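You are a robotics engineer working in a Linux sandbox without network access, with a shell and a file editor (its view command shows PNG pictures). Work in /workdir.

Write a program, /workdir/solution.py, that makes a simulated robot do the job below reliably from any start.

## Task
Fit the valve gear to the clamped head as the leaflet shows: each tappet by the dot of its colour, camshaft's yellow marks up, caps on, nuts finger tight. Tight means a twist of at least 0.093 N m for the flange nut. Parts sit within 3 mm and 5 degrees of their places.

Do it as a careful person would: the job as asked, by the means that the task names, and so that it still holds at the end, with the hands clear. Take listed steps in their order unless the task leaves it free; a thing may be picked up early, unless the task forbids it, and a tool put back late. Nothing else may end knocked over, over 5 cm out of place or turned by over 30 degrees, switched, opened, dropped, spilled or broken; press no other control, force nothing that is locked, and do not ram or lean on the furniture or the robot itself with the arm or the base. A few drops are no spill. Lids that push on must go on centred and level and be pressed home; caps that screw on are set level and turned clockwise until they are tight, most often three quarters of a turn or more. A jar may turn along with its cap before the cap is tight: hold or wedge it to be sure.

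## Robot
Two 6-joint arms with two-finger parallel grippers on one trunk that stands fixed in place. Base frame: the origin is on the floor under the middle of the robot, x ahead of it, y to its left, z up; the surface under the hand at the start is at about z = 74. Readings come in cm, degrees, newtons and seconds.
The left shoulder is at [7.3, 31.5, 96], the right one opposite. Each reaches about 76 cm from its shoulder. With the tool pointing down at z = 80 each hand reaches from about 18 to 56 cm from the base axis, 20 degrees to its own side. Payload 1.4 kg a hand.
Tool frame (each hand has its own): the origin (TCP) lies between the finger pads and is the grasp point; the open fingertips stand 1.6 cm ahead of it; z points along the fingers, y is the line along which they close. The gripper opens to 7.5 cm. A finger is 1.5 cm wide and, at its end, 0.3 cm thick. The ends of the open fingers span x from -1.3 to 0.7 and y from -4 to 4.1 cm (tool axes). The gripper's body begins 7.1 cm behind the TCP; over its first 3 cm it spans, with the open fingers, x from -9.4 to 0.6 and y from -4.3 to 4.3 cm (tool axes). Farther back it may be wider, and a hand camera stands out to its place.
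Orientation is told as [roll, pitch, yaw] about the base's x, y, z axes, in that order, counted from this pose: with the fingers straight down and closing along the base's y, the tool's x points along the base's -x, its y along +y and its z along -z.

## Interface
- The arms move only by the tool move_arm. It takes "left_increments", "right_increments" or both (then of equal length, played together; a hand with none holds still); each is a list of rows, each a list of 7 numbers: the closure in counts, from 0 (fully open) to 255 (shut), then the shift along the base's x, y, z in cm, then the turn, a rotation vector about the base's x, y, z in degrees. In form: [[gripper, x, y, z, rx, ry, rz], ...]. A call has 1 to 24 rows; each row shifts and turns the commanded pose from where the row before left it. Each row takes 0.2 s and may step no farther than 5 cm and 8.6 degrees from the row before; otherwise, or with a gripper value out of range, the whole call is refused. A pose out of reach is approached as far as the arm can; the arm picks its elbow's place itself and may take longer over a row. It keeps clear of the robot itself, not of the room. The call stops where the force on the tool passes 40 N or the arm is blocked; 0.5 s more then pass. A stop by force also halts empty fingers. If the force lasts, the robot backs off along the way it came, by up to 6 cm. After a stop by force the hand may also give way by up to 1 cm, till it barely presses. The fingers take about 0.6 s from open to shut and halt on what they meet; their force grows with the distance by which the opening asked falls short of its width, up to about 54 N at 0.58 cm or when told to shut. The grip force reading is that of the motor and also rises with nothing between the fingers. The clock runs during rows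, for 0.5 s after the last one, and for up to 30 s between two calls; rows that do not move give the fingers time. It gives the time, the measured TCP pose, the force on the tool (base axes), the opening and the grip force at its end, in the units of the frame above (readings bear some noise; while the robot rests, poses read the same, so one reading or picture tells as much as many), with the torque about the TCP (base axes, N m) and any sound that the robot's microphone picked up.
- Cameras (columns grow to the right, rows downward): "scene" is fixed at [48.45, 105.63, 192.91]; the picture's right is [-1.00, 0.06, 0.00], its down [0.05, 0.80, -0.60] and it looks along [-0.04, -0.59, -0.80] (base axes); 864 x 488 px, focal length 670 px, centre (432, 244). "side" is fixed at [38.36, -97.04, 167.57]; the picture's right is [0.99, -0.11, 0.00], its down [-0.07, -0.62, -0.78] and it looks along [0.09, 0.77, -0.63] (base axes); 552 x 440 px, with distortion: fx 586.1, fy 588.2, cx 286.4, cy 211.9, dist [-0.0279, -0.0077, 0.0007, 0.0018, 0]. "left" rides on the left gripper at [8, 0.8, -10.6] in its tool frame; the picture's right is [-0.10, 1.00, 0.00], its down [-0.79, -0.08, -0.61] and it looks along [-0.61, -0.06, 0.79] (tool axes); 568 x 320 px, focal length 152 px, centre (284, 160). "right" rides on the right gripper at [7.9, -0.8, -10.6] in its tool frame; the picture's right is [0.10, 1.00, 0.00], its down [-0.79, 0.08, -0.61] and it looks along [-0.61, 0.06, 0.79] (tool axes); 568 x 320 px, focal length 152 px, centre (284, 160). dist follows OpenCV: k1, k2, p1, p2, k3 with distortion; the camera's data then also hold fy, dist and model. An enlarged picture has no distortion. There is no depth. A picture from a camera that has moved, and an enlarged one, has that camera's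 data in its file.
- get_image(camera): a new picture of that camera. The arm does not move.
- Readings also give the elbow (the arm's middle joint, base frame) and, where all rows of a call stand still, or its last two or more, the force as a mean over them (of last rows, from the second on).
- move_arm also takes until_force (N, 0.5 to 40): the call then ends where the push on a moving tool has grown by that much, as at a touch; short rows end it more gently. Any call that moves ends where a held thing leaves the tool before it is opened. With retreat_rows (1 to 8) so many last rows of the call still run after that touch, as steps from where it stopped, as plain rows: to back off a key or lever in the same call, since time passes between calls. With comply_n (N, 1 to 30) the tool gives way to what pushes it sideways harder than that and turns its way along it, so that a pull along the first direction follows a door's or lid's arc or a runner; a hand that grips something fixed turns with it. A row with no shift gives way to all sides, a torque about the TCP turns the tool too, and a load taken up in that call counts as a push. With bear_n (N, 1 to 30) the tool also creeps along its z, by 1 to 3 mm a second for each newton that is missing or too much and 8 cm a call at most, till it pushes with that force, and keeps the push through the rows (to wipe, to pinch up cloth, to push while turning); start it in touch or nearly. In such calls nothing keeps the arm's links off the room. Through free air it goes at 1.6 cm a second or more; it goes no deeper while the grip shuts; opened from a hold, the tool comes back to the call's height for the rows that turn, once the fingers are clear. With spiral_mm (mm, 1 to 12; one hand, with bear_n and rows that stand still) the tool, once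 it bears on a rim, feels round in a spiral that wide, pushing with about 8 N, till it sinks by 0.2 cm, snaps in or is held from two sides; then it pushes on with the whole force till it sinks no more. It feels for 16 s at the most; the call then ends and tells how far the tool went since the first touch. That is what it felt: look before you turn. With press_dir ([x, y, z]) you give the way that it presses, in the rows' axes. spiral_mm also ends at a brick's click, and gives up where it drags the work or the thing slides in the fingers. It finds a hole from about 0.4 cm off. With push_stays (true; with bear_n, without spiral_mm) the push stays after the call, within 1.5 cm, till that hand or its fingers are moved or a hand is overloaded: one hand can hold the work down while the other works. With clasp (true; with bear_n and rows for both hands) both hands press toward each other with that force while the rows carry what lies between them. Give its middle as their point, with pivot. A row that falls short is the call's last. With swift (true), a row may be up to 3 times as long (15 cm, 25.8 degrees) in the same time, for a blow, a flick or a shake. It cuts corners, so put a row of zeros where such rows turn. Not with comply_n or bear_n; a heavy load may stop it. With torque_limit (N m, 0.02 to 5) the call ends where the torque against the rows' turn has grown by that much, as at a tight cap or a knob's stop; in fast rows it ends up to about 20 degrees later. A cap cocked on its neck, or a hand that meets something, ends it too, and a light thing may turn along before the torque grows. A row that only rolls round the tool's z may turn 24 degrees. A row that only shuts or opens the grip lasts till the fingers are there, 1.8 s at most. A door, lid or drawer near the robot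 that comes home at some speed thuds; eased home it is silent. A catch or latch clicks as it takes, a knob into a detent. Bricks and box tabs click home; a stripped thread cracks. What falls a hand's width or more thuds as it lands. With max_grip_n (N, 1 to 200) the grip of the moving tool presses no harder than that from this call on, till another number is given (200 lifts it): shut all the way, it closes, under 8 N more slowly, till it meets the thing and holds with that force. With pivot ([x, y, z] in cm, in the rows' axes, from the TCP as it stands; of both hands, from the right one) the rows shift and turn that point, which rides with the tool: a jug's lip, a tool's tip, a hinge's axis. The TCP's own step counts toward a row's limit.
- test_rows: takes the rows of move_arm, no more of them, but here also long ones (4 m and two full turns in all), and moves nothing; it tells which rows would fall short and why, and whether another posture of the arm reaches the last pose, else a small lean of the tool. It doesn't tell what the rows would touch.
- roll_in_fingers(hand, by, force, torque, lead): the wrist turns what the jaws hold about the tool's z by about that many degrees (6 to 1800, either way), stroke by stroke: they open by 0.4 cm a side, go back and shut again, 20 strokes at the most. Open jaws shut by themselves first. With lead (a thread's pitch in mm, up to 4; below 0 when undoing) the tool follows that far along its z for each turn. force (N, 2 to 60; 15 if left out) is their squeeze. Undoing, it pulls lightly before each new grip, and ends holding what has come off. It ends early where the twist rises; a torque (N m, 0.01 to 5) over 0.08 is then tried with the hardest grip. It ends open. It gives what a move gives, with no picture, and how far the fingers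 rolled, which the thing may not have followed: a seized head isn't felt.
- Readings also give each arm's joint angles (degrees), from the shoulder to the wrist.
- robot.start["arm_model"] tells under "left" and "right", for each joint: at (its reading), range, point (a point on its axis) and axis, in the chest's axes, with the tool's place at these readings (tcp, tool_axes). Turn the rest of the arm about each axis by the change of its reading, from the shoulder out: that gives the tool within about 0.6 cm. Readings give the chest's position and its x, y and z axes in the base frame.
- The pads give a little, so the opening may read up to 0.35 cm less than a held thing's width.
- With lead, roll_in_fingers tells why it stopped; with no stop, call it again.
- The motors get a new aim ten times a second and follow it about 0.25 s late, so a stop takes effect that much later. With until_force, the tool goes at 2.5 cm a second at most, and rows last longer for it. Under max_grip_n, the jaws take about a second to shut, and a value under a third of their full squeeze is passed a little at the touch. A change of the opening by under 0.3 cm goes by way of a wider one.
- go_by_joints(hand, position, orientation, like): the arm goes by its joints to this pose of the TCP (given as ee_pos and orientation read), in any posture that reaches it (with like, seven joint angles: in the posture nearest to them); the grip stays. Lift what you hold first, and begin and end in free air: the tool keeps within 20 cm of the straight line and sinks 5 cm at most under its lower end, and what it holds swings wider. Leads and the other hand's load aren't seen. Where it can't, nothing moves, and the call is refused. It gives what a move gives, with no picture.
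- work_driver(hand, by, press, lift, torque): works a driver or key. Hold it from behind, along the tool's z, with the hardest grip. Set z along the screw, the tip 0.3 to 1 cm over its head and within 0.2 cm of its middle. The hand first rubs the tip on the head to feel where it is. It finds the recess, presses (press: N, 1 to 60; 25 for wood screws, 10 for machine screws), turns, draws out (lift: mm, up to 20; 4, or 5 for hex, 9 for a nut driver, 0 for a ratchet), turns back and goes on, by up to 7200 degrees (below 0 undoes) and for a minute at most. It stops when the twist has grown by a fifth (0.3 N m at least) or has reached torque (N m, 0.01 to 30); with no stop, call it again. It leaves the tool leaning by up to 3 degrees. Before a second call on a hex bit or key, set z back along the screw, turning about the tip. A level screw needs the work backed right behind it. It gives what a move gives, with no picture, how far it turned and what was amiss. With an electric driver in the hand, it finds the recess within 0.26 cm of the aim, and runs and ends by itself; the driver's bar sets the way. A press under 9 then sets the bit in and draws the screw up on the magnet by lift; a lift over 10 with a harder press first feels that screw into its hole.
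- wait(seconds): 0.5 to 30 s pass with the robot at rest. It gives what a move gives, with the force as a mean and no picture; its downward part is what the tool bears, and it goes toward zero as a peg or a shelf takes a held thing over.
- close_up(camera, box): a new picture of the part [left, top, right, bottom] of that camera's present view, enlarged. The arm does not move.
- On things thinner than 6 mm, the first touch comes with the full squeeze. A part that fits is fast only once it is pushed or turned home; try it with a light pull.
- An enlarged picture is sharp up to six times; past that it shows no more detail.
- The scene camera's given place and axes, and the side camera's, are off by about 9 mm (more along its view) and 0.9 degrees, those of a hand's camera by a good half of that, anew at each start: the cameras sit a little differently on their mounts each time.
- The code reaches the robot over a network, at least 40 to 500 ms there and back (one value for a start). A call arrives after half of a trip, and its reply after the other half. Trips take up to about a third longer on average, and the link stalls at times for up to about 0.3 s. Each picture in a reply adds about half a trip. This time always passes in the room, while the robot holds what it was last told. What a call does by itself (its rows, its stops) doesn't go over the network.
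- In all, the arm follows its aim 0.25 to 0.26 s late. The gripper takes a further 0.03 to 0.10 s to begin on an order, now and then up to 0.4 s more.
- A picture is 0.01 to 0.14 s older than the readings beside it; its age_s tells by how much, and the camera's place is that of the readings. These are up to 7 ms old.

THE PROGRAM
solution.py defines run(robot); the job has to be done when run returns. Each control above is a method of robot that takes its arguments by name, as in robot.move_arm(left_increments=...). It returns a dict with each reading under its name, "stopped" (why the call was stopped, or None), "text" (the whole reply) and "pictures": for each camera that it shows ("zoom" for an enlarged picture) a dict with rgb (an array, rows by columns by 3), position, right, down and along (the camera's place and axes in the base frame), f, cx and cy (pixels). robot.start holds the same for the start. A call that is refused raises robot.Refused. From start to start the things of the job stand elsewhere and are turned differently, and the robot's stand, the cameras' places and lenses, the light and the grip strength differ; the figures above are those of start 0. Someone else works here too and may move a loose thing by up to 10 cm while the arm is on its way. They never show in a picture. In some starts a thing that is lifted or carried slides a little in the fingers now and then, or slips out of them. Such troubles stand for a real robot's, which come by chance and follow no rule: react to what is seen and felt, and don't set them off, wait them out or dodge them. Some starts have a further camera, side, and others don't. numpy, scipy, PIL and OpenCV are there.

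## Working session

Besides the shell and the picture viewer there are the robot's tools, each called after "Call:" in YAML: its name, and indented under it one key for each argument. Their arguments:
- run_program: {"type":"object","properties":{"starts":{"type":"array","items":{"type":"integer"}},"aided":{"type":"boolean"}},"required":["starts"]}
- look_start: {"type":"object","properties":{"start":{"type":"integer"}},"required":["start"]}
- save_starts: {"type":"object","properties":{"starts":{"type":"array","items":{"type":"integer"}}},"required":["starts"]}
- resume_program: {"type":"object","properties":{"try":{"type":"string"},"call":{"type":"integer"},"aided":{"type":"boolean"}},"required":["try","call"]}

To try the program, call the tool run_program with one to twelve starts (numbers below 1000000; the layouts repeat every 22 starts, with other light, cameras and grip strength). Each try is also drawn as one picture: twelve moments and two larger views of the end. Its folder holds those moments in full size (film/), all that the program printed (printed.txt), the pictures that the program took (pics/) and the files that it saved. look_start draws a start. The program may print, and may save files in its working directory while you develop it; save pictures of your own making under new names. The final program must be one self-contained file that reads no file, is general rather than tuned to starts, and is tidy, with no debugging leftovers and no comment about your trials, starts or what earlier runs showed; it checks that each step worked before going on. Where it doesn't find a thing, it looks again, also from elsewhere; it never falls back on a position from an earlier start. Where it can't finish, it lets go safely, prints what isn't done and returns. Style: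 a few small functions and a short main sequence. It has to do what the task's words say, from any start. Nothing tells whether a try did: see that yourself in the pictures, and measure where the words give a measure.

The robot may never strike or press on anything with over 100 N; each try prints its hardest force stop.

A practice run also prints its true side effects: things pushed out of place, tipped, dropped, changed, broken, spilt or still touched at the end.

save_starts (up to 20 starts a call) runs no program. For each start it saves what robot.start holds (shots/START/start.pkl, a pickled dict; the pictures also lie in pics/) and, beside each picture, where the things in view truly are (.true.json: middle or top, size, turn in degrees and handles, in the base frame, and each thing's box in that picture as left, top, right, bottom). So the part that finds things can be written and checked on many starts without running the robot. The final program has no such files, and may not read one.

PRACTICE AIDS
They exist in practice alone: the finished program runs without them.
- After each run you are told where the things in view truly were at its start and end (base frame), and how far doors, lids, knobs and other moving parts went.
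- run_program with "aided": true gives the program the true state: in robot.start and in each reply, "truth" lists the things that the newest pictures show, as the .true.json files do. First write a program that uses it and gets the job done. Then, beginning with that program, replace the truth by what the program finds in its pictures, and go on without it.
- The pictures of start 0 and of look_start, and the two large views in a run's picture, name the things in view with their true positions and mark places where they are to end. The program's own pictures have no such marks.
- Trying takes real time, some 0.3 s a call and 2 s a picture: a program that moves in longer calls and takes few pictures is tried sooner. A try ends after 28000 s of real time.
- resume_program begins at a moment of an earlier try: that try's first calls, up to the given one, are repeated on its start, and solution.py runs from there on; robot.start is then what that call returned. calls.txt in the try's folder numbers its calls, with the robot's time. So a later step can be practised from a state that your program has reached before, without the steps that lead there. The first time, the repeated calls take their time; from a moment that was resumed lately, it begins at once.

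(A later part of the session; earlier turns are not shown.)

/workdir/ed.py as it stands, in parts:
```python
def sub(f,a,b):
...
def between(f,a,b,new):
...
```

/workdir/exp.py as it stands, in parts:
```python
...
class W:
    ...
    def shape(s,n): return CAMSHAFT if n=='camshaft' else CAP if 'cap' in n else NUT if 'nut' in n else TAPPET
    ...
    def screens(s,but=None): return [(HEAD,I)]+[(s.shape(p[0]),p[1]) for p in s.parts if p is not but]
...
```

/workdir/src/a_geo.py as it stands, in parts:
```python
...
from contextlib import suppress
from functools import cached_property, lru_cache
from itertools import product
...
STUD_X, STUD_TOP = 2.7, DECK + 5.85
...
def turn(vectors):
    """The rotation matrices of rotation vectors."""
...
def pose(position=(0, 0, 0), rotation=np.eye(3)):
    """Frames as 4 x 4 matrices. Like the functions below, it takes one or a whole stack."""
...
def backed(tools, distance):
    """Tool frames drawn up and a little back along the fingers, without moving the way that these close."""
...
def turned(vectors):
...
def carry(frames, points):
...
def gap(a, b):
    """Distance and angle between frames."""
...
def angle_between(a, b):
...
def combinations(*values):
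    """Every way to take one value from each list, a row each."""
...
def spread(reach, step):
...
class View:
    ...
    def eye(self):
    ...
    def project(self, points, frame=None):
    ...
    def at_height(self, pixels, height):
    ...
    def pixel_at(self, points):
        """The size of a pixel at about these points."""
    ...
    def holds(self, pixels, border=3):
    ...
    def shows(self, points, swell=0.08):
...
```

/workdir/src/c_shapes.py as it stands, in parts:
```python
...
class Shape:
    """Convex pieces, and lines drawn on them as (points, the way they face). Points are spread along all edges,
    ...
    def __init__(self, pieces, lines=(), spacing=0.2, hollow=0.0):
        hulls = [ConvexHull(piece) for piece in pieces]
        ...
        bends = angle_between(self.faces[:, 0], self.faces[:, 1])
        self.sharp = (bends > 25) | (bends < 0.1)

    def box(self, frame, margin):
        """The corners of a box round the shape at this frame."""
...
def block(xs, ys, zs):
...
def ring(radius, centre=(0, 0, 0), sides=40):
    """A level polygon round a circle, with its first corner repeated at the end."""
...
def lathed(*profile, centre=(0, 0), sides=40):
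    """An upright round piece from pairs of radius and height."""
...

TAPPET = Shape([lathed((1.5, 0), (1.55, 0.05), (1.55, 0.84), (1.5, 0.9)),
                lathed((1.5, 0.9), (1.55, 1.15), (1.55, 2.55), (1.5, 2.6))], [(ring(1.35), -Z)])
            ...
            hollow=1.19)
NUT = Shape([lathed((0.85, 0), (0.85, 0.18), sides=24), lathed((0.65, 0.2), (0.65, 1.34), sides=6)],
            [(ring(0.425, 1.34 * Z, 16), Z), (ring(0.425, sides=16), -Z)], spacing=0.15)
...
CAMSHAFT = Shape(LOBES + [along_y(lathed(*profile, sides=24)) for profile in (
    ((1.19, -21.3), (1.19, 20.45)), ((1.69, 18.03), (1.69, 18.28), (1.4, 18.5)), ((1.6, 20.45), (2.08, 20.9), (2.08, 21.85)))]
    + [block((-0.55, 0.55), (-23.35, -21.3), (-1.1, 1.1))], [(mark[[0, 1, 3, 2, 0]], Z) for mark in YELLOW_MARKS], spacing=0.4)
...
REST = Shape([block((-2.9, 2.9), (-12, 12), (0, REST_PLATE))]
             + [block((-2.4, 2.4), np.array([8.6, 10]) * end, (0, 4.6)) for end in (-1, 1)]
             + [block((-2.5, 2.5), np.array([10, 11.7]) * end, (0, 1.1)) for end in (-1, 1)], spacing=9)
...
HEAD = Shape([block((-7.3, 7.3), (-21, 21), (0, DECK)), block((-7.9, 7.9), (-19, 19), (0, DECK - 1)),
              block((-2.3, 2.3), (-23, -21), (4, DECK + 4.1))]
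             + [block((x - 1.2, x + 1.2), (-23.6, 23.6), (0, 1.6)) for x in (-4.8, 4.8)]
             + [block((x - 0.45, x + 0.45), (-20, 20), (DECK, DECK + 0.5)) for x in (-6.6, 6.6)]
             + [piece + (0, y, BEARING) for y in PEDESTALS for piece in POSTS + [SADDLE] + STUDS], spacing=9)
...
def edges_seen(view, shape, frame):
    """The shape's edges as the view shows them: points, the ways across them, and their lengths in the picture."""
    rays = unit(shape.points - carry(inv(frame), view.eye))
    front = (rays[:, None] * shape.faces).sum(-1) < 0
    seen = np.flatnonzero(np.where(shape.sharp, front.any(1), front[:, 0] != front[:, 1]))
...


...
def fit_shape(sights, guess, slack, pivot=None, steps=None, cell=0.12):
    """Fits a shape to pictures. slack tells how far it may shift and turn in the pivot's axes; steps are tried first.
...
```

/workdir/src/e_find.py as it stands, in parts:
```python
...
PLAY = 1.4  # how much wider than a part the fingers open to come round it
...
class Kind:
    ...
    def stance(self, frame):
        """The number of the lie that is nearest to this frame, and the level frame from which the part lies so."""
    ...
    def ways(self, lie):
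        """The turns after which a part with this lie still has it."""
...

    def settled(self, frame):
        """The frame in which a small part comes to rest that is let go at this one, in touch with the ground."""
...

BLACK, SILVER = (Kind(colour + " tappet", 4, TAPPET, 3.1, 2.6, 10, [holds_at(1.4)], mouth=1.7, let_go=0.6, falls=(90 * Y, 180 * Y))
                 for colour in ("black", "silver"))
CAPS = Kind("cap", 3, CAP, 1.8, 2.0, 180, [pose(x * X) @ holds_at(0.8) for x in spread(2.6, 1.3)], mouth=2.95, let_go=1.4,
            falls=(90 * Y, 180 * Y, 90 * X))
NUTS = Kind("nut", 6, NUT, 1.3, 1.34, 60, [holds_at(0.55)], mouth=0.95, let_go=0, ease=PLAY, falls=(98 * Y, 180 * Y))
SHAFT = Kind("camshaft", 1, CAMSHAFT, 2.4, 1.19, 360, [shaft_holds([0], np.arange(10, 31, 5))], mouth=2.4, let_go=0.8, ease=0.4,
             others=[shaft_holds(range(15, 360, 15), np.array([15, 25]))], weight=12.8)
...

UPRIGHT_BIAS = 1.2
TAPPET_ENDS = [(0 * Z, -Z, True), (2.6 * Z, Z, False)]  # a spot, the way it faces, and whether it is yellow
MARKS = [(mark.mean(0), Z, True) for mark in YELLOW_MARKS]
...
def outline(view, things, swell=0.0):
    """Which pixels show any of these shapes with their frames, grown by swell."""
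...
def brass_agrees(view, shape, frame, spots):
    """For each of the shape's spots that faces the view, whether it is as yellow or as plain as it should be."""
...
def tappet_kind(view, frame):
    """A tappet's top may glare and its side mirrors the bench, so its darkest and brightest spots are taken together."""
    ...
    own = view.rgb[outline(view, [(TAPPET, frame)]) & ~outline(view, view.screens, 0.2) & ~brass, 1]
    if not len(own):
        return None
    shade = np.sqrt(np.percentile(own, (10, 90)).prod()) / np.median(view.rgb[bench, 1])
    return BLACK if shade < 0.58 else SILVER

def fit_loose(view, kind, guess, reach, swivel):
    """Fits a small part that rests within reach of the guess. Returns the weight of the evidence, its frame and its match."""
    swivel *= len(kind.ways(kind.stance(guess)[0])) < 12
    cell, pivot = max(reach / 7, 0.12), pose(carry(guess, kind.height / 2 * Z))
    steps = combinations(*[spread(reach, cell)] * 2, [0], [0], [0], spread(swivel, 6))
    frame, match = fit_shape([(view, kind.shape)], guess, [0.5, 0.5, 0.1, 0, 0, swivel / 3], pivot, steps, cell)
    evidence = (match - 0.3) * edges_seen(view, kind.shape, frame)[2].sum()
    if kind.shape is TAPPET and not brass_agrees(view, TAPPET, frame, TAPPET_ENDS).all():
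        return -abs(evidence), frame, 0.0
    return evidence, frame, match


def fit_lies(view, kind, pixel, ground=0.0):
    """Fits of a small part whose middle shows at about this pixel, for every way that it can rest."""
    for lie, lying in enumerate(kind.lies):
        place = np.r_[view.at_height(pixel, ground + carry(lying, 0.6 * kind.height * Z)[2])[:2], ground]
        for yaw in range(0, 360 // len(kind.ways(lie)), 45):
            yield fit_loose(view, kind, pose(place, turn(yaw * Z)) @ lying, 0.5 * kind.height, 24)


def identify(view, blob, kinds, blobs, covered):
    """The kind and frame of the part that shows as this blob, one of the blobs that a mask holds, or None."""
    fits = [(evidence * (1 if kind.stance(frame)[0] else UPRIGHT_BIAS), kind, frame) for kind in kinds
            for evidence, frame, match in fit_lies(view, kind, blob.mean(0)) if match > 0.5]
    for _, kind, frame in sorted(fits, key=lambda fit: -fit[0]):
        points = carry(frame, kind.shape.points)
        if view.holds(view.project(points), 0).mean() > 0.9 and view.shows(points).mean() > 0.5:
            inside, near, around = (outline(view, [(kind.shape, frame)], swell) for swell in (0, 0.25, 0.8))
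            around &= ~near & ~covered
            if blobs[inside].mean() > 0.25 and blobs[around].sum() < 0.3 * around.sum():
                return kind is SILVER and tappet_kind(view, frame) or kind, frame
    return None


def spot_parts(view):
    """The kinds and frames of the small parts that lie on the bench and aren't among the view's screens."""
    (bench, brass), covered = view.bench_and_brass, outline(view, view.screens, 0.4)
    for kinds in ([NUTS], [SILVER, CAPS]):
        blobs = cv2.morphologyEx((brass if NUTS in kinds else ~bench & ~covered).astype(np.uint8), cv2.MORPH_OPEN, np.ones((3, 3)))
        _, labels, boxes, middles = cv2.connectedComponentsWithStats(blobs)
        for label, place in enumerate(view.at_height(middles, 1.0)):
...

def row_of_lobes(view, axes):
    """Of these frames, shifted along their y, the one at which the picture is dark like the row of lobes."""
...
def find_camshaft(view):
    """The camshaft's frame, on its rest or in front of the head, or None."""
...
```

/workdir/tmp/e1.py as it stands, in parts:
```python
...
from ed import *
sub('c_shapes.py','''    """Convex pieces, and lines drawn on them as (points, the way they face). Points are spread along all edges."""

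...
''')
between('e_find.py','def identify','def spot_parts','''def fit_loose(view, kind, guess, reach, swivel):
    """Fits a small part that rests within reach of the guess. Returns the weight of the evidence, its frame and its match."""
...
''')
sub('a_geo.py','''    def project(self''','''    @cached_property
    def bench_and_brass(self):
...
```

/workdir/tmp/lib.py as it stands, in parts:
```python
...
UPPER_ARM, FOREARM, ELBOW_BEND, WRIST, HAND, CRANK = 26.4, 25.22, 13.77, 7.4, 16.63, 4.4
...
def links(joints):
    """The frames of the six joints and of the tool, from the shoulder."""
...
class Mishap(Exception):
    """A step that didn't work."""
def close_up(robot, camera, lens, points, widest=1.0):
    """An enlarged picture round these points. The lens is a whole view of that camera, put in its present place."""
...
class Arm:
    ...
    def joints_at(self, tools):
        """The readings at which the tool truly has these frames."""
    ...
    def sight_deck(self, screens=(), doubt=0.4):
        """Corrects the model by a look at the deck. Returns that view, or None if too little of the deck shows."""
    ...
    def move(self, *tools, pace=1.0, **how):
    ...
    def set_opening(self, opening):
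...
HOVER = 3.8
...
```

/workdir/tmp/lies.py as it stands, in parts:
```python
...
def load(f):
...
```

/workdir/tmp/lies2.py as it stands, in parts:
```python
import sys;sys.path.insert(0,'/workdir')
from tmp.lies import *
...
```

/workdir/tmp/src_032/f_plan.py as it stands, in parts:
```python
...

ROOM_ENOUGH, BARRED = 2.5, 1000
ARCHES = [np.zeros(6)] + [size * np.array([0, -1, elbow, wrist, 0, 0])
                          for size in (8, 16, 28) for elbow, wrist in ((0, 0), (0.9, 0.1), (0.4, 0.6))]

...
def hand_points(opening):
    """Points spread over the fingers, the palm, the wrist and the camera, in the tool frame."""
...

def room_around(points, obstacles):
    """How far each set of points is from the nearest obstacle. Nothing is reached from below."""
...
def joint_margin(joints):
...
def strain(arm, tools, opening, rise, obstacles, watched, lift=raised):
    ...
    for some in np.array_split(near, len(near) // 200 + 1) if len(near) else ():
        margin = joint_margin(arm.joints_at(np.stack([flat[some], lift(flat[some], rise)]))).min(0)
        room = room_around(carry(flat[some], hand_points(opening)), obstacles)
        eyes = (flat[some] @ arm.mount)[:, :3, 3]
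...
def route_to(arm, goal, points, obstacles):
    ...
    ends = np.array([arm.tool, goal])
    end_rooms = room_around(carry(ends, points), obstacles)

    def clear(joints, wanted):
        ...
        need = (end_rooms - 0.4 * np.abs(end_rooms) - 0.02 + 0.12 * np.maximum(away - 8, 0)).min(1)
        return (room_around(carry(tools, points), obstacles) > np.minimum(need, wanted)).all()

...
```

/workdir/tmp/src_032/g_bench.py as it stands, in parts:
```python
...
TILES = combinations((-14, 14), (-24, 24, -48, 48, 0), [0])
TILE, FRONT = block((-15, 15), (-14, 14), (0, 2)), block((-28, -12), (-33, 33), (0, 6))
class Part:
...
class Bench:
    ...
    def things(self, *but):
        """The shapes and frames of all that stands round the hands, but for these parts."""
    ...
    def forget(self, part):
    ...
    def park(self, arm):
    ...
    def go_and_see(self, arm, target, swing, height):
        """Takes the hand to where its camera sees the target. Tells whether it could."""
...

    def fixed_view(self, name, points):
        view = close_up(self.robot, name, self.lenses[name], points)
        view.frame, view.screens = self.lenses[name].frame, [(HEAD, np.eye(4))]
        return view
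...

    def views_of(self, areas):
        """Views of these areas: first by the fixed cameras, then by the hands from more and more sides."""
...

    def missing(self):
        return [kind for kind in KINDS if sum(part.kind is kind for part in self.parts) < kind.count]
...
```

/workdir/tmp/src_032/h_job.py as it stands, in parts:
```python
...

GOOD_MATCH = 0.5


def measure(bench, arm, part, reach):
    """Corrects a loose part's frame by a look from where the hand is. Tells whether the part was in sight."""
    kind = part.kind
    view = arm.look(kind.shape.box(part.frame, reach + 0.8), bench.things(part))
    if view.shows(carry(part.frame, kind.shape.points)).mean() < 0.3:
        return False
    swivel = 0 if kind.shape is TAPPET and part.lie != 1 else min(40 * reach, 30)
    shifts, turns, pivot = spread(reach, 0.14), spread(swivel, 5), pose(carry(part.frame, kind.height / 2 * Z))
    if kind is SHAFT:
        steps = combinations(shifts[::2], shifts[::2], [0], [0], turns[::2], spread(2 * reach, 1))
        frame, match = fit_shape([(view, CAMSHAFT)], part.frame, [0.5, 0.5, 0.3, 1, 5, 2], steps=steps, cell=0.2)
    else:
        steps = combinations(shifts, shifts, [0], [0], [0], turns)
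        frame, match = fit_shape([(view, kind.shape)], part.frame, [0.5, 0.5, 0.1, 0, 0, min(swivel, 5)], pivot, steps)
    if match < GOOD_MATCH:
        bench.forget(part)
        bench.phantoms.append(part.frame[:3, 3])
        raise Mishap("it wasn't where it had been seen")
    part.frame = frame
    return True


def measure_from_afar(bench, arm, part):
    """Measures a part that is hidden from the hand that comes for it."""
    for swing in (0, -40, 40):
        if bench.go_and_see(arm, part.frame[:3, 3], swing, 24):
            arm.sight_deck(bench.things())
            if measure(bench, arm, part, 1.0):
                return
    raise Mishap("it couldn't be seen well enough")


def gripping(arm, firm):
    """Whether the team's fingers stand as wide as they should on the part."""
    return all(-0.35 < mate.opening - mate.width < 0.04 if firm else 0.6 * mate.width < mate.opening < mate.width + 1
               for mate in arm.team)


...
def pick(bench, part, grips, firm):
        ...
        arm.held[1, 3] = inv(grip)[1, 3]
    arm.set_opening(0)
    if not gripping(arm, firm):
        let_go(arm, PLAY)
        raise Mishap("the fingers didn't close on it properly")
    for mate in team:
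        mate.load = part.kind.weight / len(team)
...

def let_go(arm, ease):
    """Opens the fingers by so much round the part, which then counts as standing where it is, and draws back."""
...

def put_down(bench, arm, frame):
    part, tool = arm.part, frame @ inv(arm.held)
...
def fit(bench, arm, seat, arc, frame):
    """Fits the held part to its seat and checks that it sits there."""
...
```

```bash
cd /workdir; cat > tmp/e2.py <<'E'
import sys;sys.path.insert(0,'/workdir')
from ed import *
between('c_shapes.py','TAPPET = Shape','NUT = Shape','''TAPPET = Shape([lathed((1.5, 0), (1.55, 0.05), (1.55, 0.87)), lathed((1.5, 0.87), (1.5, 1.15)),
                lathed((1.55, 1.15), (1.55, 2.55), (1.5, 2.6))], [(ring(1.35), -Z)])
ARCH = [(ring(1.2, sides=24)[:13] @ turn(90 * X).T + 0.9 * side * Y, side * Y) for side in (-1, 1)]
ARCH += 3 * [(block([x], (-0.9, 0.9), [0]), -Z) for x in (-1.2, 1.2)]  # thrice, as these tell best which side is up
CAP = Shape([block((-3.8, 3.8), (-0.9, 0.9), (0, 2))],
            ARCH + [(ring(0.45, (x, 0, z), 16), (z - 1) * Z) for x in (-STUD_X, STUD_X) for z in (0, 2)], hollow=1.19)
''')
between('e_find.py','def fit_loose','def row_of_lobes','''def fit_loose(view, kind, guess, reach, swivel):
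    """Fits a small part that rests within reach of the guess. Returns the weight of the evidence, its frame and its match."""
    swivel *= len(kind.ways(kind.stance(guess)[0])) < 12
    cell, pivot = max(reach / 7, 0.12), pose(carry(guess, kind.height / 2 * Z))
    steps = combinations(*[spread(reach, cell)] * 2, [0], [0], [0], spread(swivel, 6))
    frame, match = fit_shape([(view, kind.shape)], guess, [0.5, 0.5, 0.1, 0, 0, swivel / 3], pivot, steps, cell)
    evidence = max(match - 0.3, 0) * edges_seen(view, kind.shape, frame)[2].sum()
    if kind.shape is TAPPET and not brass_agrees(view, TAPPET, frame, TAPPET_ENDS).all():
        evidence /= 2
    return evidence, frame, match


def fit_lies(view, kind, pixel, ground=0.0):
    """Fits of a small part whose middle shows at about this pixel, for every way that it can rest."""
    for lie, lying in enumerate(kind.lies):
        place = np.r_[view.at_height(pixel, ground + carry(lying, 0.6 * kind.height * Z)[2])[:2], ground]
        for yaw, roll in product(range(0, 360 // len(kind.ways(lie)), 60 if kind is NUTS else 45), (0, 30)[:1 + (kind is NUTS)]):
            yield fit_loose(view, kind, pose(place, turn(yaw * Z)) @ lying @ turned(roll * Z), 0.5 * kind.height, 24)


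def blobs_in(view):
    """Small things on the bench that aren't among the view's screens: the kinds each may be, its pixel, and all such pixels."""
    (bench, brass), covered = view.bench_and_brass, outline(view, view.screens, 0.3)
    for kinds, blobs, largest in (([NUTS], brass, 2.3), ([SILVER, CAPS], ~bench, 7)):
        blobs = cv2.morphologyEx((blobs & ~covered).astype(np.uint8), cv2.MORPH_OPEN, np.ones((3, 3)))
        _, _, boxes, middles = cv2.connectedComponentsWithStats(blobs)
        for area, middle, place in zip(boxes[1:, 4], middles[1:], view.at_height(middles[1:], 1.0)):
            clear = angle_between(view.eye - place, Z) < 62 and (np.abs(place[:2]) < (34, 66)).all()
            if clear and 0.3 < area * (view.pixel_at(place) / kinds[0].height) ** 2 < largest:
                yield kinds, middle, blobs


def identify(view, kinds, pixel, blobs):
    """The kind and frame of the part that shows as the blob at this pixel, or None."""
    fits = [(evidence * (1 if kind.stance(frame)[0] else FAVOUR), kind, frame) for kind in kinds
            for evidence, frame, match in fit_lies(view, kind, pixel) if match > GOOD_MATCH]
    if not fits:
        return None
    _, kind, frame = max(fits, key=lambda fit: fit[0])
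    points = carry(frame, kind.shape.points)
    inside, near, around = (outline(view, [(kind.shape, frame)], swell) for swell in (0, 0.25, 0.8))
    around &= ~near & ~outline(view, view.screens, 0.3)
    in_sight = view.holds(view.project(points), 0).mean() > 0.9 and view.shows(points).mean() > 0.5
    if in_sight and blobs[inside].mean() > 0.25 and blobs[around].sum() < 0.3 * around.sum():
        return tappet_kind(view, frame) if kind is SILVER else kind, kind.settled(frame)
    return None


def spot_parts(look, area, known):
    """The kinds and frames of the small parts in this area that aren't known yet. look(points, screens) takes a picture."""
    wide = look(area, known)
    for kinds, pixel, _ in blobs_in(wide):
        place = wide.at_height(pixel, 1.0)
        if wide.shows(place[None])[0]:
            close = look(place + block((-4, 4), (-4, 4), [0]), wide.screens)
            blobs = [blob for blob in blobs_in(close) if blob[0] == kinds and norm(close.at_height(blob[1], 1.0) - place) < 1.5]
            found = identify(close, *blobs[0]) if blobs else None
            if found:
                wide.screens.append((found[0].shape, found[1]))
                yield found


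''')
sub('e_find.py','UPRIGHT_BIAS = 1.2\n','GOOD_MATCH, FAVOUR = 0.45, 1.15  # the least share of edges borne out, and the weight of the likelier lie\n')
sub('e_find.py','''    if not len(own):
        return None
    shade''','''    if not len(own):
        return SILVER
    shade''')
sub('h_job.py','GOOD_MATCH = 0.5\n\n\n','')
# bench
sub('g_bench.py','''    def fixed_view(self, name, points):
        view = close_up(self.robot, name, self.lenses[name], points)
        view.frame, view.screens = self.lenses[name].frame, [(HEAD, np.eye(4))]''','''    def fixed_view(self, name, points, screens=((HEAD, np.eye(4)),)):
        view = close_up(self.robot, name, self.lenses[name], points)
        view.frame, view.screens = self.lenses[name].frame, list(screens)''')
between('g_bench.py','    def views_of','    def missing','''    def lookouts(self, areas):
        """Each area with a function that takes pictures of it: first the fixed cameras, then the hands from more and more sides."""
        for name, lens in sorted(self.lenses.items()):
            for area in areas:
                if lens.holds(lens.project(area.mean(0)), -20):
                    for arm in self.arms:
                        self.park(arm)
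                    yield partial(self.fixed_view, name), area
        for swing, nearness in product((0, -50, 50), (0, 1)):
            for area in areas:
                arm = sorted(self.arms, key=lambda arm: norm(arm.stand[:3, 3] - area.mean(0)))[nearness]
                if self.go_and_see(arm, area.mean(0), swing, 27):
                    yield arm.look, area

    def look_for_camshaft(self):
        for look, area in self.lookouts([FRONT]):
            frame = find_camshaft(look(area, [thing for thing in self.things() if thing[0] is not REST]))
            if frame is not None:
                self.parts.append(Part(SHAFT, frame))
                return

    def look_for_small_parts(self):
        """Looks over the bench, nearest to where a part was last seen first, till none is missing."""
        for look, area in self.lookouts([tile + TILE for tile in TILES[np.argsort(norm(TILES - self.last_seen, axis=1))]]):
            for kind, frame in spot_parts(look, area, self.things()):
                if all(np.hypot(*gap(frame, phantom)) > 3 for phantom in self.phantoms):
                    self.parts.append(Part(kind, frame))
            if not set(self.missing()) - {SHAFT}:
                return

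''')
sub('a_geo.py','import cached_property, lru_cache','import cached_property, lru_cache, partial')
sub('e_find.py','''    def settled(self, frame):''','''    def nearest(self, frame, other):
        """Of the frames in which the part looks as in this one, the nearest to the other."""
        return frame @ self.turns[gap(frame @ self.turns, other)[1].argmin()]

    def settled(self, frame):''')
# wrist motor
sub('f_plan.py','''def room_around(''','''def with_wrist(tools, joints, points):
    """These points of the tool frames in the world, and those of the motor that stands out from the wrist."""
    frames = links(joints)
    return np.concatenate([carry(tools, points), carry(tools @ inv(frames[-1]) @ frames[3], WRIST_MOTOR)], -2)


def room_around(''')
sub('f_plan.py','ROOM_ENOUGH, BARRED = 2.5, 1000\n','ROOM_ENOUGH, BARRED = 2.5, 1000\nWRIST_MOTOR = combinations((-10, -7.5, -5), spread(4, 2), WRIST + np.array([-4, 4]))\n')
sub('f_plan.py','''        margin = joint_margin(arm.joints_at(np.stack([flat[some], lift(flat[some], rise)]))).min(0)
        room = room_around(carry(flat[some], hand_points(opening)), obstacles)''','''        joints = arm.joints_at(np.stack([flat[some], lift(flat[some], rise)]))
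        margin = joint_margin(joints).min(0)
        room = room_around(with_wrist(flat[some], joints[0], hand_points(opening)), obstacles)''')
sub('f_plan.py','end_rooms = room_around(carry(ends, points), obstacles)','end_rooms = room_around(with_wrist(ends, arm.joints_at(ends), points), obstacles)')
sub('f_plan.py','return (room_around(carry(tools, points), obstacles) >','return (room_around(with_wrist(tools, joints, points), obstacles) >')
between('h_job.py','def measure(','def gripping','''def measure(bench, arm, part, reach):
    """Corrects a loose part's frame by a look from where the hand is. Tells whether the part was in sight.

    A look that reaches far also checks how the part lies.
    """
    kind = part.kind
    view = arm.look(kind.shape.box(part.frame, reach + 0.8), bench.things(part))
    if view.shows(carry(part.frame, kind.shape.points)).mean() < 0.3:
        return False
    if kind is SHAFT:
        steps = combinations(*[spread(reach, 0.28)] * 2, [0], [0], spread(30 * reach, 10), spread(2 * reach, 1))
        frame, match = fit_shape([(view, CAMSHAFT)], part.frame, [0.5, 0.5, 0.3, 1, 5, 2], steps=steps, cell=0.2)
    else:
        evidence, frame, match = fit_loose(view, kind, part.frame, reach, 24 * reach)
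        if reach >= 1 and match > 0.2:
            ground = carry(frame, kind.shape.points)[:, 2].min()
            rivals = fit_lies(view, kind, view.project(carry(frame, 0.6 * kind.height * Z)), ground)
            _, frame, match = max([(FAVOUR * evidence, frame, match), *rivals], key=lambda fit: fit[0])
        frame = kind.nearest(kind.settled(frame), part.frame)
    if match < GOOD_MATCH - 0.07 * part.lie:
        bench.forget(part)
        bench.phantoms.append(part.frame)
        raise Mishap("it wasn't where it had been seen")
    part.frame = frame
    return True


def measure_from_afar(bench, arm, part):
    """Tries to measure a part that is hidden from the hand that comes for it."""
    for swing in (0, -40, 40):
        if bench.go_and_see(arm, part.frame[:3, 3], swing, 24):
            arm.sight_deck(bench.things())
            if measure(bench, arm, part, 1.0):
                return


''')
E
python3 tmp/e2.py; python3 -c "import dev;dev.load()"
(python3 tmp/lies2.py '/workdir/runs/032_start*/keep/*measure.pkl' > tmp/l0.txt & python3 tmp/lies2.py '/workdir/runs/032_start*/keep/view*scene.pkl' > tmp/l1.txt; wait); cat tmp/l0.txt tmp/l1.txt | grep "BAD\|pet \|cap [02]\|nut 1" | cut -c1-110; python3 -c "
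import pickle;print(pickle.load(open('/workdir/shots/0/start.pkl','rb'))['arm_model']['left'])" | cut -c1-1500
```

```text
14 0112_measure pet 0 px 0.039 right 14.7/0.88 L0 0 wrong 5.5/0.62 L2 180 
14 0114_measure pet 0 px 0.030 right 11.9/0.92 L0 0 wrong 5.2/0.67 L2 180 
14 0178_measure nut 1 px 0.024 wrong 2.6/0.46 L0 98 BAD
14 0180_measure nut 1 px 0.015 right 4.1/0.63 L1 17 wrong 2.8/0.48 L0 98 
14 0233_measure nut 1 px 0.019 right 5.7/0.69 L1 7 wrong 2.9/0.49 L1 94 
14 0235_measure nut 1 px 0.017 right 2.4/0.46 L1 11 wrong 3.3/0.56 L1 89 BAD
15 0199_measure pet 0 px 0.032 right 15.3/0.76 L0 0 wrong 11.8/0.60 L2 180 
15 0201_measure pet 0 px 0.022 right 16.6/0.81 L0 0 wrong 13.1/0.64 L2 180 
15 0227_measure pet 1 px 0.026 right 10.6/0.63 L1 0 wrong 7.7/0.51 L1 180 
15 0229_measure pet 1 px 0.019 right 13.2/0.71 L1 0 wrong 7.2/0.49 L1 180 
15 0257_measure pet 2 px 0.029 right 16.7/0.90 L2 0 wrong 6.2/0.95 L0 180 
15 0259_measure pet 2 px 0.022 right 14.7/0.83 L2 0 wrong 6.1/0.93 L0 180 
15 0284_measure pet 1 px 0.026 right 11.4/0.70 L1 0 wrong 4.7/0.46 L1 179 
15 0286_measure pet 1 px 0.019 right 13.0/0.75 L1 0 wrong 4.6/0.44 L1 179 
15 0349_measure nut 1 px 0.020 right 5.3/0.77 L1 5 wrong 2.1/0.50 L2 82 
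15 0351_measure nut 1 px 0.017 right 7.6/0.82 L1 1 wrong 1.9/0.42 L1 76 
15 0409_measure nut 1 px 0.021 right 7.6/0.86 L1 4 wrong 4.5/0.61 L1 164 
15 0411_measure nut 1 px 0.017 right 7.4/0.85 L1 2 wrong 6.0/0.70 L1 164 
18 0088_measure cap 0 px 0.037 right 9.8/0.81 L0 0 wrong 5.5/0.50 L2 180 
18 0090_measure cap 0 px 0.026 right 12.2/0.80 L0 0 wrong 13.3/0.69 L3 90 BAD
18 0119_measure cap 1 px 0.020 right 6.6/0.82 L1 0 wrong 6.9/0.84 L1 180 BAD
18 0144_measure cap 2 px 0.034 right 7.1/0.56 L2 0 wrong 5.5/0.60 L0 180 
18 0146_measure cap 2 px 0.025 right 11.6/0.64 L2 0 wrong 11.4/0.64 L3 90 
18 0173_measure cap 1 px 0.043 right 9.0/0.72 L1 0 wrong 9.5/0.56 L3 171 BAD
18 0239_measure cap 1 px 0.020 right 9.3/0.79 L1 0 wrong 11.0/0.67 L1 179 BAD
21 0153_measure pet 0 px 0.030 right 9.1/0.74 L0 0 wrong 3.2/0.52 L2 180 
21 0155_measure pet 0 px 0.023 right 8.8/0.76 L0 0 wrong 3.1/0.52 L2 180 
21 0186_measure pet 1 px 0.026 right 7.1/0.52 L1 0 wrong 2.6/0.37 L1 180 
29 0183_measure pet 0 px 0.037 right 10.2/0.83 L0 0 wrong 3.9/0.58 L2 180 
29 0185_measure pet 0 px 0.028 right 9.6/0.80 L0 0 wrong 3.8/0.57 L2 180 
29 0218_measure pet 1 px 0.026 right 0.0/0.22 L1 2 wrong 0.0/0.30 L1 178 BAD
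29 0227_measure nut 0 px 0.028 right 0.0/0.03 L0 0 wrong 0.0/0.03 L1 98 BAD
37 0221_measure cap 0 px 0.034 right 8.0/0.74 L0 0 wrong 4.5/0.46 L2 180 
37 0223_measure cap 0 px 0.024 right 7.3/0.73 L0 0 wrong 1.3/0.36 L1 90 
37 0290_measure cap 2 px 0.041 right 17.2/0.87 L2 0 wrong 13.0/0.84 L0 180 
37 0292_measure cap 2 px 0.034 right 16.3/0.84 L2 0 wrong 12.2/0.81 L0 180 
4 0236_measure cap 0 px 0.037 right 9.2/0.83 L0 0 wrong 5.2/0.50 L2 180 
4 0238_measure cap 0 px 0.026 right 7.8/0.83 L0 0 wrong 5.7/0.69 L3 90 
4 0264_measure cap 1 px 0.026 right 3.5/0.77 L1 1 wrong 3.5/0.77 L1 179 BAD
4 0266_measure cap 1 px 0.020 right 4.0/0.82 L1 0 wrong 4.0/0.82 L1 180 BAD
4 0296_measure cap 2 px 0.035 right 7.8/0.58 L2 0 wrong 6.6/0.65 L0 180 
4 0298_measure cap 2 px 0.026 right 9.9/0.59 L2 0 wrong 13.1/0.69 L3 90 BAD
4 0332_measure cap 1 px 0.025 right 4.1/0.85 L1 0 wrong 4.1/0.85 L1 180 BAD
4 0334_measure cap 1 px 0.019 right 4.1/0.83 L1 0 wrong 4.1/0.83 L1 180 BAD
4 0365_measure cap 3 px 0.024 right 8.4/0.66 L3 1 wrong 11.3/0.65 L3 179 BAD
4 0399_measure cap 1 px 0.026 right 3.9/0.82 L1 1 wrong 3.9/0.82 L1 179 BAD
4 0401_measure cap 1 px 0.020 right 3.6/0.78 L1 0 wrong 3.9/0.52 L2 90 BAD
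40 0088_measure pet 0 px 0.034 right 11.6/0.90 L0 0 wrong 4.1/0.60 L2 180 
40 0090_measure pet 0 px 0.026 right 10.5/0.84 L0 0 wrong 4.1/0.60 L2 180 
40 0118_measure pet 1 px 0.028 right 9.3/0.52 L1 1 wrong 4.0/0.52 L1 167 
40 0161_measure nut 1 px 0.020 right 7.8/0.90 L1 5 wrong 3.9/0.57 L1 88 
40 0163_measure nut 1 px 0.017 right 8.9/0.90 L1 1 wrong 4.0/0.58 L1 91 
6 0129_measure pet 0 px 0.029 right 9.0/0.57 L0 0 wrong 2.8/0.37 L2 180 
6 0131_measure pet 0 px 0.020 right 11.9/0.66 L0 0 wrong 6.3/0.47 L2 180 
6 0163_measure pet 1 px 0.026 right 5.9/0.51 L1 0 wrong 0.0/0.20 L0 90 
7 0192_measure cap 0 px 0.037 right 10.0/0.82 L0 0 wrong 6.5/0.53 L2 180 
7 0194_measure cap 0 px 0.026 right 9.5/0.83 L0 0 wrong 5.6/0.51 L2 180 
7 0253_measure cap 2 px 0.041 right 22.1/0.84 L2 0 wrong 14.2/0.74 L0 180 
7 0255_measure cap 2 px 0.034 right 21.7/0.83 L2 0 wrong 15.2/0.77 L0 180 
7 0289_measure cap 1 px 0.025 right 4.1/0.84 L1 1 wrong 4.1/0.84 L1 179 BAD
7 0318_measure cap 3 px 0.024 right 7.2/0.65 L3 2 wrong 12.2/0.70 L3 178 BAD
7 0342_measure cap 1 px 0.026 right 5.8/0.72 L1 0 wrong 12.7/0.82 L1 179 BAD
7 0344_measure cap 1 px 0.020 right 3.9/0.82 L1 0 wrong 4.5/0.55 L2 90 BAD
14 view_0169_nut1_scene nut 1 px 0.063 right 6.6/0.73 L1 15 wrong 5.9/0.65 L0 98 
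14 view_0226_nut1_scene nut 1 px 0.047 right 7.7/0.88 L1 10 wrong 5.9/0.70 L1 79 
15 view_0220_bla1_scene pet 1 px 0.045 right 8.5/0.70 L1 0 wrong 9.5/0.57 L1 174 BAD
15 view_0250_bla2_scene pet 2 px 0.060 right 19.7/0.73 L2 0 wrong 10.3/0.55 L1 90 
15 view_0277_bla1_scene pet 1 px 0.061 right 15.7/0.75 L1 0 wrong 11.9/0.59 L1 178 
15 view_0307_bla0_scene pet 0 px 0.059 right 16.5/0.74 L0 0 wrong 8.7/0.68 L2 180 
15 view_0342_nut1_scene nut 1 px 0.045 right 7.0/0.79 L1 2 wrong 4.0/0.54 L0 98 
15 view_0402_nut1_scene nut 1 px 0.045 right 9.3/0.86 L1 4 wrong 5.1/0.60 L0 98 
18 view_0137_cap2_scene cap 2 px 0.056 right 18.3/0.73 L2 0 wrong 11.7/0.65 L0 180 
18 view_0230_cap1_scene cap 1 px 0.053 right 0.0/0.02 L1 1 wrong 0.0/0.04 L0 90 BAD
18 view_0258_cap0_scene cap 0 px 0.059 right 14.4/0.75 L0 0 wrong 8.6/0.51 L2 180 
21 view_0180_sil1_scene pet 1 px 0.061 right 11.3/0.57 L1 1 wrong 8.6/0.52 L0 90 
21 view_0217_nut1_scene nut 1 px 0.056 right 4.8/0.62 L1 22 wrong 6.6/0.73 L1 94 BAD
29 view_0212_sil1_scene pet 1 px 0.069 right 13.9/0.64 L1 3 wrong 11.2/0.62 L1 174 
37 view_0283_cap2_scene cap 2 px 0.043 right 17.8/0.75 L2 0 wrong 9.0/0.59 L0 180 
4 view_0289_cap2_scene cap 2 px 0.077 right 23.4/0.84 L2 0 wrong 14.2/0.69 L0 180 
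4 view_0420_cap0_scene cap 0 px 0.063 right 19.1/0.87 L0 0 wrong 12.7/0.60 L2 180 
40 view_0110_sil1_scene pet 1 px 0.058 right 0.0/0.16 L1 11 wrong 0.0/0.17 L0 90 BAD
40 view_0155_nut1_scene nut 1 px 0.053 wrong 5.5/0.62 L0 98 BAD
6 view_0156_sil1_scene pet 1 px 0.053 right 8.7/0.56 L1 0 wrong 4.4/0.43 L1 89 
7 view_0246_cap2_scene cap 2 px 0.049 right 18.7/0.77 L2 0 wrong 11.2/0.65 L0 180 
7 view_0363_cap0_scene cap 0 px 0.057 right 19.0/0.88 L0 0 wrong 11.9/0.59 L2 180 
{'at': [-49.41, 3.38, 0.0, 92.12, 83.8, 90.47, -49.42], 'range': [[-148.0, 173.0], [-88.0, 118.0], [0.0, 0.0], [2.0, 175.0], [-88.0, 88.0], [2.0, 178.0], [-118.0, 118.0]], 'point': [[6.0, 30.0, -4.09], [7.3, 31.52, 0.0], [7.3, 31.52, 0.0], [8.32, 32.7, 26.35], [24.56, 51.66, 29.98], [27.19, 54.73, 22.62], [24.62, 51.78, 19.05]], 'axis': [[0.0, 0.0, -1.0], [-0.7594, 0.6507, 0.0], [0.0, 0.0, 0.0], [-0.7594, 0.6507, 0.0], [-0.7594, 0.6507, 0.0], [0.6506, 0.7593, 0.0121], [-0.0016, -0.0145, 0.9999]], 'slides': [False, False, False, False, False, False, False], 'tcp': [20.24, 51.97, 5.94], 'tool_axes': [[-1.0, 0.0002, -0.0016], [0.0001, 0.9999, 0.0145], [0.0016, 0.0145, -0.9999]]}
```

```bash
cd /workdir; cat > tmp/e3.py <<'E'
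import sys;sys.path.insert(0,'/workdir')
from ed import *
sub('e_find.py','60 if kind is NUTS else 45), (0, 30)','45), (0, 30)')
sub('c_shapes.py','''        self.sharp = (bends > 25) | (bends < 0.1)''','''        self.drawn, self.sharp = bends < 0.1, (bends > 25) | (bends < 0.1)''')
sub('c_shapes.py','''front = (rays[:, None] * shape.faces).sum(-1) < 0''','''front = (rays[:, None] * shape.faces).sum(-1) < -0.25 * shape.drawn[:, None]''')
sub('h_job.py','''            _, frame, match = max([(FAVOUR * evidence, frame, match), *rivals], key=lambda fit: fit[0])''','''            _, frame, match = max([(FAVOUR * evidence, frame, match)] + [fit for fit in rivals if fit[2] > match - 0.05],
                                  key=lambda fit: fit[0])''')
sub('h_job.py','''    arm.set_opening(0)
    if not gripping(arm, firm):
        let_go(arm, PLAY)
        raise''','''    arm.set_opening(0)
    if not gripping(arm, firm):
        if arm.opening > 0.5 * arm.width:
            open_and_leave(arm, PLAY)
        raise''')
between('h_job.py','def let_go','def put_down','''def open_and_leave(arm, ease):
    """Opens the fingers by so much round the part and draws back."""
    arm.set_opening(max(arm.width, arm.opening) + ease)
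    for mate in arm.team:
        mate.team, mate.part, mate.load = [mate], None, 0
        mate.move(backed(mate.tool, 1.5), backed(mate.tool, HOVER), pace=0.8)


def let_go(arm, ease):
    """Takes the load off the hand and leaves the part, which then counts as standing where it is."""
    arm.move(arm.tool, push=-arm.load * Z)
    arm.part.frame = arm.tool @ arm.held
    open_and_leave(arm, ease)


''')
E
python3 tmp/e3.py; python3 -c "import dev;dev.load()"; cat tmp/hard3.py; grep -n "HARD" -A14 runs/032_start18/log.txt | head -30; grep -n "HARD" -A30 runs/032_start15/log.txt | head -70 | cut -c1-200;  grep -n "HARD" -A30 runs/032_start29/log.txt | head -40 | cut -c1-200
```

```text
import sys;sys.path.insert(0,'/workdir')
from layouts import *
import time
KN={'black tappet':BLACK,'silver tappet':SILVER,'camshaft':SHAFT,'camshaft cap':CAPS,'flange nut':NUTS}
for i,xy,side in ((7,(12,12),0),(29,(12,12),0),(15,(10,16),0),(37,(10,16),0),(18,(26,27),0),(14,(-3,-24),1),(36,(-3,-24),1),(10,(20,-40),1))[int(sys.argv[1])::2]:
    r,H,L,P=layout(i);b=Bench(r);b.head=H;b.leaflet=L
    for a in b.arms: a.stand=pose(-H)@a.stand
    n,F=min(P,key=lambda p:norm(p[1][:2,3]-xy));kind=KN[n];p=Part(kind,F);b.parts=[p]
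    if kind is NUTS:
        for k,f in [(SHAFT,pose(BEARING*Z))]+[(CAPS,pose((0,y,BEARING))) for y in PEDESTALS]: b.parts.append(Part(k,f));b.parts[-1].fitted=True
    e=Errand(b,Seat(kind,(0,0,6.4)),0);arm=b.arms[side]
    for k in range(2):
        t=time.time();c,h=e.askew_grip(arm,p);T=F@h
        print(i,H,F[:2,3],'cost %.1f'%c,'tip',carry(inv(F)@T,[(0.6,-1.55,1.6),(0.6,1.55,1.6),(-.75,-1.55,1.6),(-.75,1.55,1.6)])[:,2],'lean %.0f'%angle_between(T[:3,2],-Z),arm.joints_at(T).round(),'room %.2f'%room_around(carry(T,hand_points(kind.span)),b.things()),'%.1fs'%(time.time()-t),flush=True)
3:84 97s HARD (26, 27) 0
4-84 97s ## hard no hand could reach one
5:84 97s HARD (26, 27) 1
6-84 97s ## hard no hand could reach one
7:84 97s HARD (26, 27) 2
8-84 97s ## hard no hand could reach one
9:84 97s HARD (26, 27) 3
10-84 97s ## hard no hand could reach one
11:84 97s HARD (26, 27) 4
12-84 97s ## hard no hand could reach one
13-84 97s TOPPLE 1 13.245623989741052
14-84 97s  PICK right cap lie 0 [  0.32 -36.35  -0.    -0.    -0.    57.41] loose lean 35 [ -42.   72.   43.   72.   35. -104.]
15-88 132s   measure True [ 0.31 -0.41  0.31  0.   -0.    0.07] 0.81
16-90 134s   measure True [-0.1  -0.    0.05  0.   -0.    0.15] 0.78
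17-93 138s   glide  3 [-0.02  0.08 -0.02]
18-95 142s   picked  [1.72]
19-95 142s  PUT [ -19.13  -28.5     3.8   110.4    29.58 -110.4 ]
20-102 157s   glide  5 [-0.05  0.01 -0.01]
21-104 160s   let go at [ -19.04  -28.38    4.08  111.15   29.93 -110.29] 1.72 [0.01, 0.04, 0.0]
22-107 164s   put 
23-114 175s TOPPLE 2 10.309423680967768
24-114 175s  PICK right cap lie 1 [ -19.01  -28.4     3.8   110.4    29.58 -110.4 ] loose lean 35 [-20.  44. 101.  60. -25. -46.]
25-117 181s   measure True [-0.06 -0.18  0.42 -0.22 -0.    0.  ] 0.64
3:66 81s HARD (10, 16) 0
4-66 81s  PICK left black tappet lie 0 [10.15 16.15 -0.    0.    0.   84.15] loose lean 24 [ -5.  78.  28.  52. -11.  -5.]
5-70 104s   measure False [ 0.  0.  0. -0. -0.  0.] 
6-74 108s   measure False [ 0.  0.  0. -0. -0.  0.] 
7-78 114s   measure False [ 0.  0.  0. -0. -0.  0.] 
8-78 114s   picked RAISED [7.48]
9-78 114s ## hard it couldn't be seen well enough
10:78 114s HARD (10, 16) 1
11-78 114s  PICK left black tappet lie 0 [10.15 16.15 -0.    0.    0.   84.15] loose lean 25 [ -5.  78.  27.  52. -13.  -5.]
12-82 128s   measure False [ 0.  0.  0. -0. -0.  0.] 
13-86 132s   measure False [ 0.  0.  0. -0. -0.  0.] 
14-90 138s   measure False [ 0.  0.  0. -0. -0.  0.] 
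15-90 138s   picked RAISED [7.48]
16-90 138s ## hard it couldn't be seen well enough
17:90 138s HARD (10, 16) 2
18-90 138s  PICK left black tappet lie 0 [10.15 16.15 -0.    0.    0.   84.15] loose lean 24 [ -5.  78.  27.  52. -12.  -5.]
19-94 151s   measure False [ 0.  0.  0. -0. -0.  0.] 
20-98 155s   measure False [ 0.  0.  0. -0. -0.  0.] 
21-102 161s   measure False [ 0.  0.  0. -0. -0.  0.] 
22-102 161s   picked RAISED [7.48]
23-102 161s ## hard it couldn't be seen well enough
24:102 161s HARD (10, 16) 3
25-102 161s  PICK left black tappet lie 0 [10.15 16.15 -0.    0.    0.   84.15] loose lean 24 [ -5.  78.  27.  52. -12.  -5.]
26-106 174s   measure False [ 0.  0.  0. -0. -0.  0.] 
27-110 179s   measure True [-0.04 -0.01  0.    0.    0.   -0.  ] 0.78
28-113 184s   measure False [-0.  0.  0.  0.  0.  0.] 
29-115 186s   measure False [-0.  0.  0.  0.  0.  0.] 
30-116 188s   glide RAISED 1 [-1.33  0.9   3.21]
31-116 188s   picked RAISED [4.47]
32-116 188s ## hard something was in the hand's way
33:117 191s HARD (10, 16) 4
34-117 191s  PICK left black tappet lie 0 [10.15 16.11  0.    0.    0.   84.15] loose lean 24 [ -4.  78.  28.  52. -13.  -5.]
35-121 202s   measure False [-0.  0.  0.  0.  0.  0.] 
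36-125 207s   measure False [-0.  0.  0.  0.  0.  0.] 
37-129 212s   measure False [-0.  0.  0.  0.  0.  0.] 
38-129 212s   picked RAISED [7.48]
39-129 212s ## hard it couldn't be seen well enough
40-129 212s SEAT camshaft at x = 0, y = 0
41-129 212s  PICK left camshaft lie 0 [-17.01   0.08   3.87  -0.14  -0.02   0.02] firm lean 29 [-28.  14. 146.  -9.  -4.  64.]
42-129 212s  PICK right camshaft lie 0 [-17.01   0.08   3.87  -0.14  -0.02   0.02] firm lean 25 [ 45.  23. 130.   4. -15. -48.]
43-132 219s   measure True [ 0.16 -0.19 -0.11  0.75  0.56  0.13] 0.83
44-134 222s   measure True [ 0.15  0.05  0.   -0.64 -0.61 -0.04] 0.85
45-138 228s   glide  4 [ 0.01 -0.02  0.01]
46-141 234s   measure True [-0.26  0.05 -0.45  0.21 -0.73  0.1 ] 0.82
47-143 236s   measure True [ 0.09 -0.04  0.1   0.18 -1.17 -0.07] 0.83
48-146 241s   glide  3 [0.05 0.03 0.07]
49-148 245s   picked  [3.13, 3.13]
50-148 245s  FIT 0 [ 29.  38.  86.  29.  -8. -63.]
51-150 250s   bearings NONE [0. 0. 0.]
52-152 250s   refit  [-0.09  0.05 -0.16 -1.09 -0.14 -0.21] 0.84 0.84 open [3.13, 3.13]
53-157 258s   glide  5 [-0.06  0.08 -0.05]
54-159 258s   bearings NONE [ 0.02 -0.08 -0.03]
55-161 258s   refit  [-0.02  0.01 -0.02 -0.41  0.49  0.1 ] 0.85 0.85 open [3.13, 3.13]
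56-170 273s   glide  9 [0.   0.01 0.06]
57-172 279s   sunk (array([ 0.13,  0.08,  0.3 ,  0.26, -0.33,  0.04]), 'F', array([ 0.1,  1.1, -3.8])) (array([ 0.11,  0.01,  0.39, -0.05, -0.41,  0.04]), 'F', array([ 0.4, -1.2, -6. ]))
58-172 279s   let go at [ 0.13  0.08 11.3   0.26 -0.33  0.04] 3.13 [-0.17, 0.08, 0.13]
59-180 296s   bearings deck [-0.02 -0.22 -0.13]
60-188 308s   glide  8 [0.04 0.02 0.02]
61-192 315s   felt -0.02
62-193 315s   bearings deck [-0.07  0.07 -0.02]
63-194 315s   seen [ 0.    0.07 -0.03 -0.09 -2.82  0.17] 0.65
3:58 74s HARD (12, 12) 0
4-58 74s  PICK left black tappet lie 0 [ 11.92  11.85  -0.     0.     0.   119.81] loose lean 27 [ -9.  81.  23.  50.  -5. -27.]
5-62 90s   measure False [-0.  0.  0.  0. -0. -0.] 
6-66 94s   measure True [-0.08  0.05 -0.02  0.    0.    0.  ] 0.74
7-69 99s   measure False [0. 0. 0. 0. 0. 0.] 
8-69 99s   picked RAISED [4.5]
9-69 99s ## hard it stood differently from how it had seemed
10:70 101s HARD (12, 12) 1
11-70 101s ## hard no hand could reach one
12:71 107s HARD (12, 12) 2
13-71 107s  PICK left black tappet lie 0 [ 11.91  11.75  -0.02  -0.     0.   119.81] loose lean 27 [-13.  79.  26.  49.   0.  -1.]
14-75 116s   measure False [0. 0. 0. 0. 0. 0.] 
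15-79 120s   measure True [-0.02  0.02 -0.01  0.    0.   -0.  ] 0.75
16-82 125s   measure False [ 0.  0.  0.  0.  0. -0.] 
17-84 127s   measure False [ 0.  0.  0.  0.  0. -0.] 
18-107 159s   glide  23 [ 0.07 -0.03  0.07]
19-109 162s   picked  [2.95]
20-109 162s  PUT [ -4.1  -6.    8.1   0.    0.  100. ]
21-113 171s   glide  2 [-0.17  0.03 -0.05]
22-115 174s   let go at [-4.4  -6.    8.    0.39  0.04 99.74] 2.95 [-0.05, -0.03, -0.06]
23-118 178s   put 
24-118 178s SEAT camshaft at x = 0, y = 0
25-118 178s  PICK left camshaft lie 0 [-17.16   0.16   3.73   0.08  -0.    -0.03] firm lean 27 [-32.  16. 143.  -5.   3.  62.]
26-118 178s  PICK right camshaft lie 0 [-17.16   0.16   3.73   0.08  -0.    -0.03] firm lean 25 [ 47.  27. 126.   9. -19. -45.]
27-121 183s   measure True [ 0.27 -0.2   0.11  0.02 -0.22  0.1 ] 0.84
28-123 186s   measure True [ 0.04  0.    0.04 -0.17 -0.42  0.02] 0.84
29-127 192s   glide  4 [0.06 0.07 0.01]
30-130 197s   measure True [-0.11  0.17 -0.09  0.3  -0.1   0.04] 0.85
31-132 199s   measure True [ 0.12 -0.08  0.04  0.21  0.38 -0.11] 0.86
32-135 204s   glide  3 [-0.12 -0.02  0.02]
33-137 207s   picked  [3.13, 3.13]
34-137 207s  FIT 0 [ 31.  42.  80.  36. -14. -61.]
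35-139 211s   bearings NONE [0. 0. 0.]
36-141 211s   refit  [-0.14  0.04 -0.09 -0.22  0.24 -0.5 ] 0.86 0.75 open [3.13, 3.13]
37-147 221s   glide  6 [-0.02 -0.    0.04]
38-148 221s   bearings NONE [0. 0. 0.]
39-150 221s   refit  [ 0.03  0.02 -0.02 -0.35  0.28  0.02] 0.87 0.87 open [3.13, 3.13]
40-158 233s   glide  8 [-0.02  0.05  0.06]
41-160 238s   sunk (array([ 0.06,  0.16,  0.19,  0.29, -0.35,  0.31]), 'F', array([-0.8,  0.2, -5. ])) (array([ 0.11,  0.04,  0.24, -0.07, -0.43,  0.09]), 'F', array([ 1.6, -0.9, -5.9]))
42-160 238s   let go at [ 0.06  0.16 11.19  0.29 -0.35  0.31] 3.13 [-0.04, 0.15, 0.11]
```

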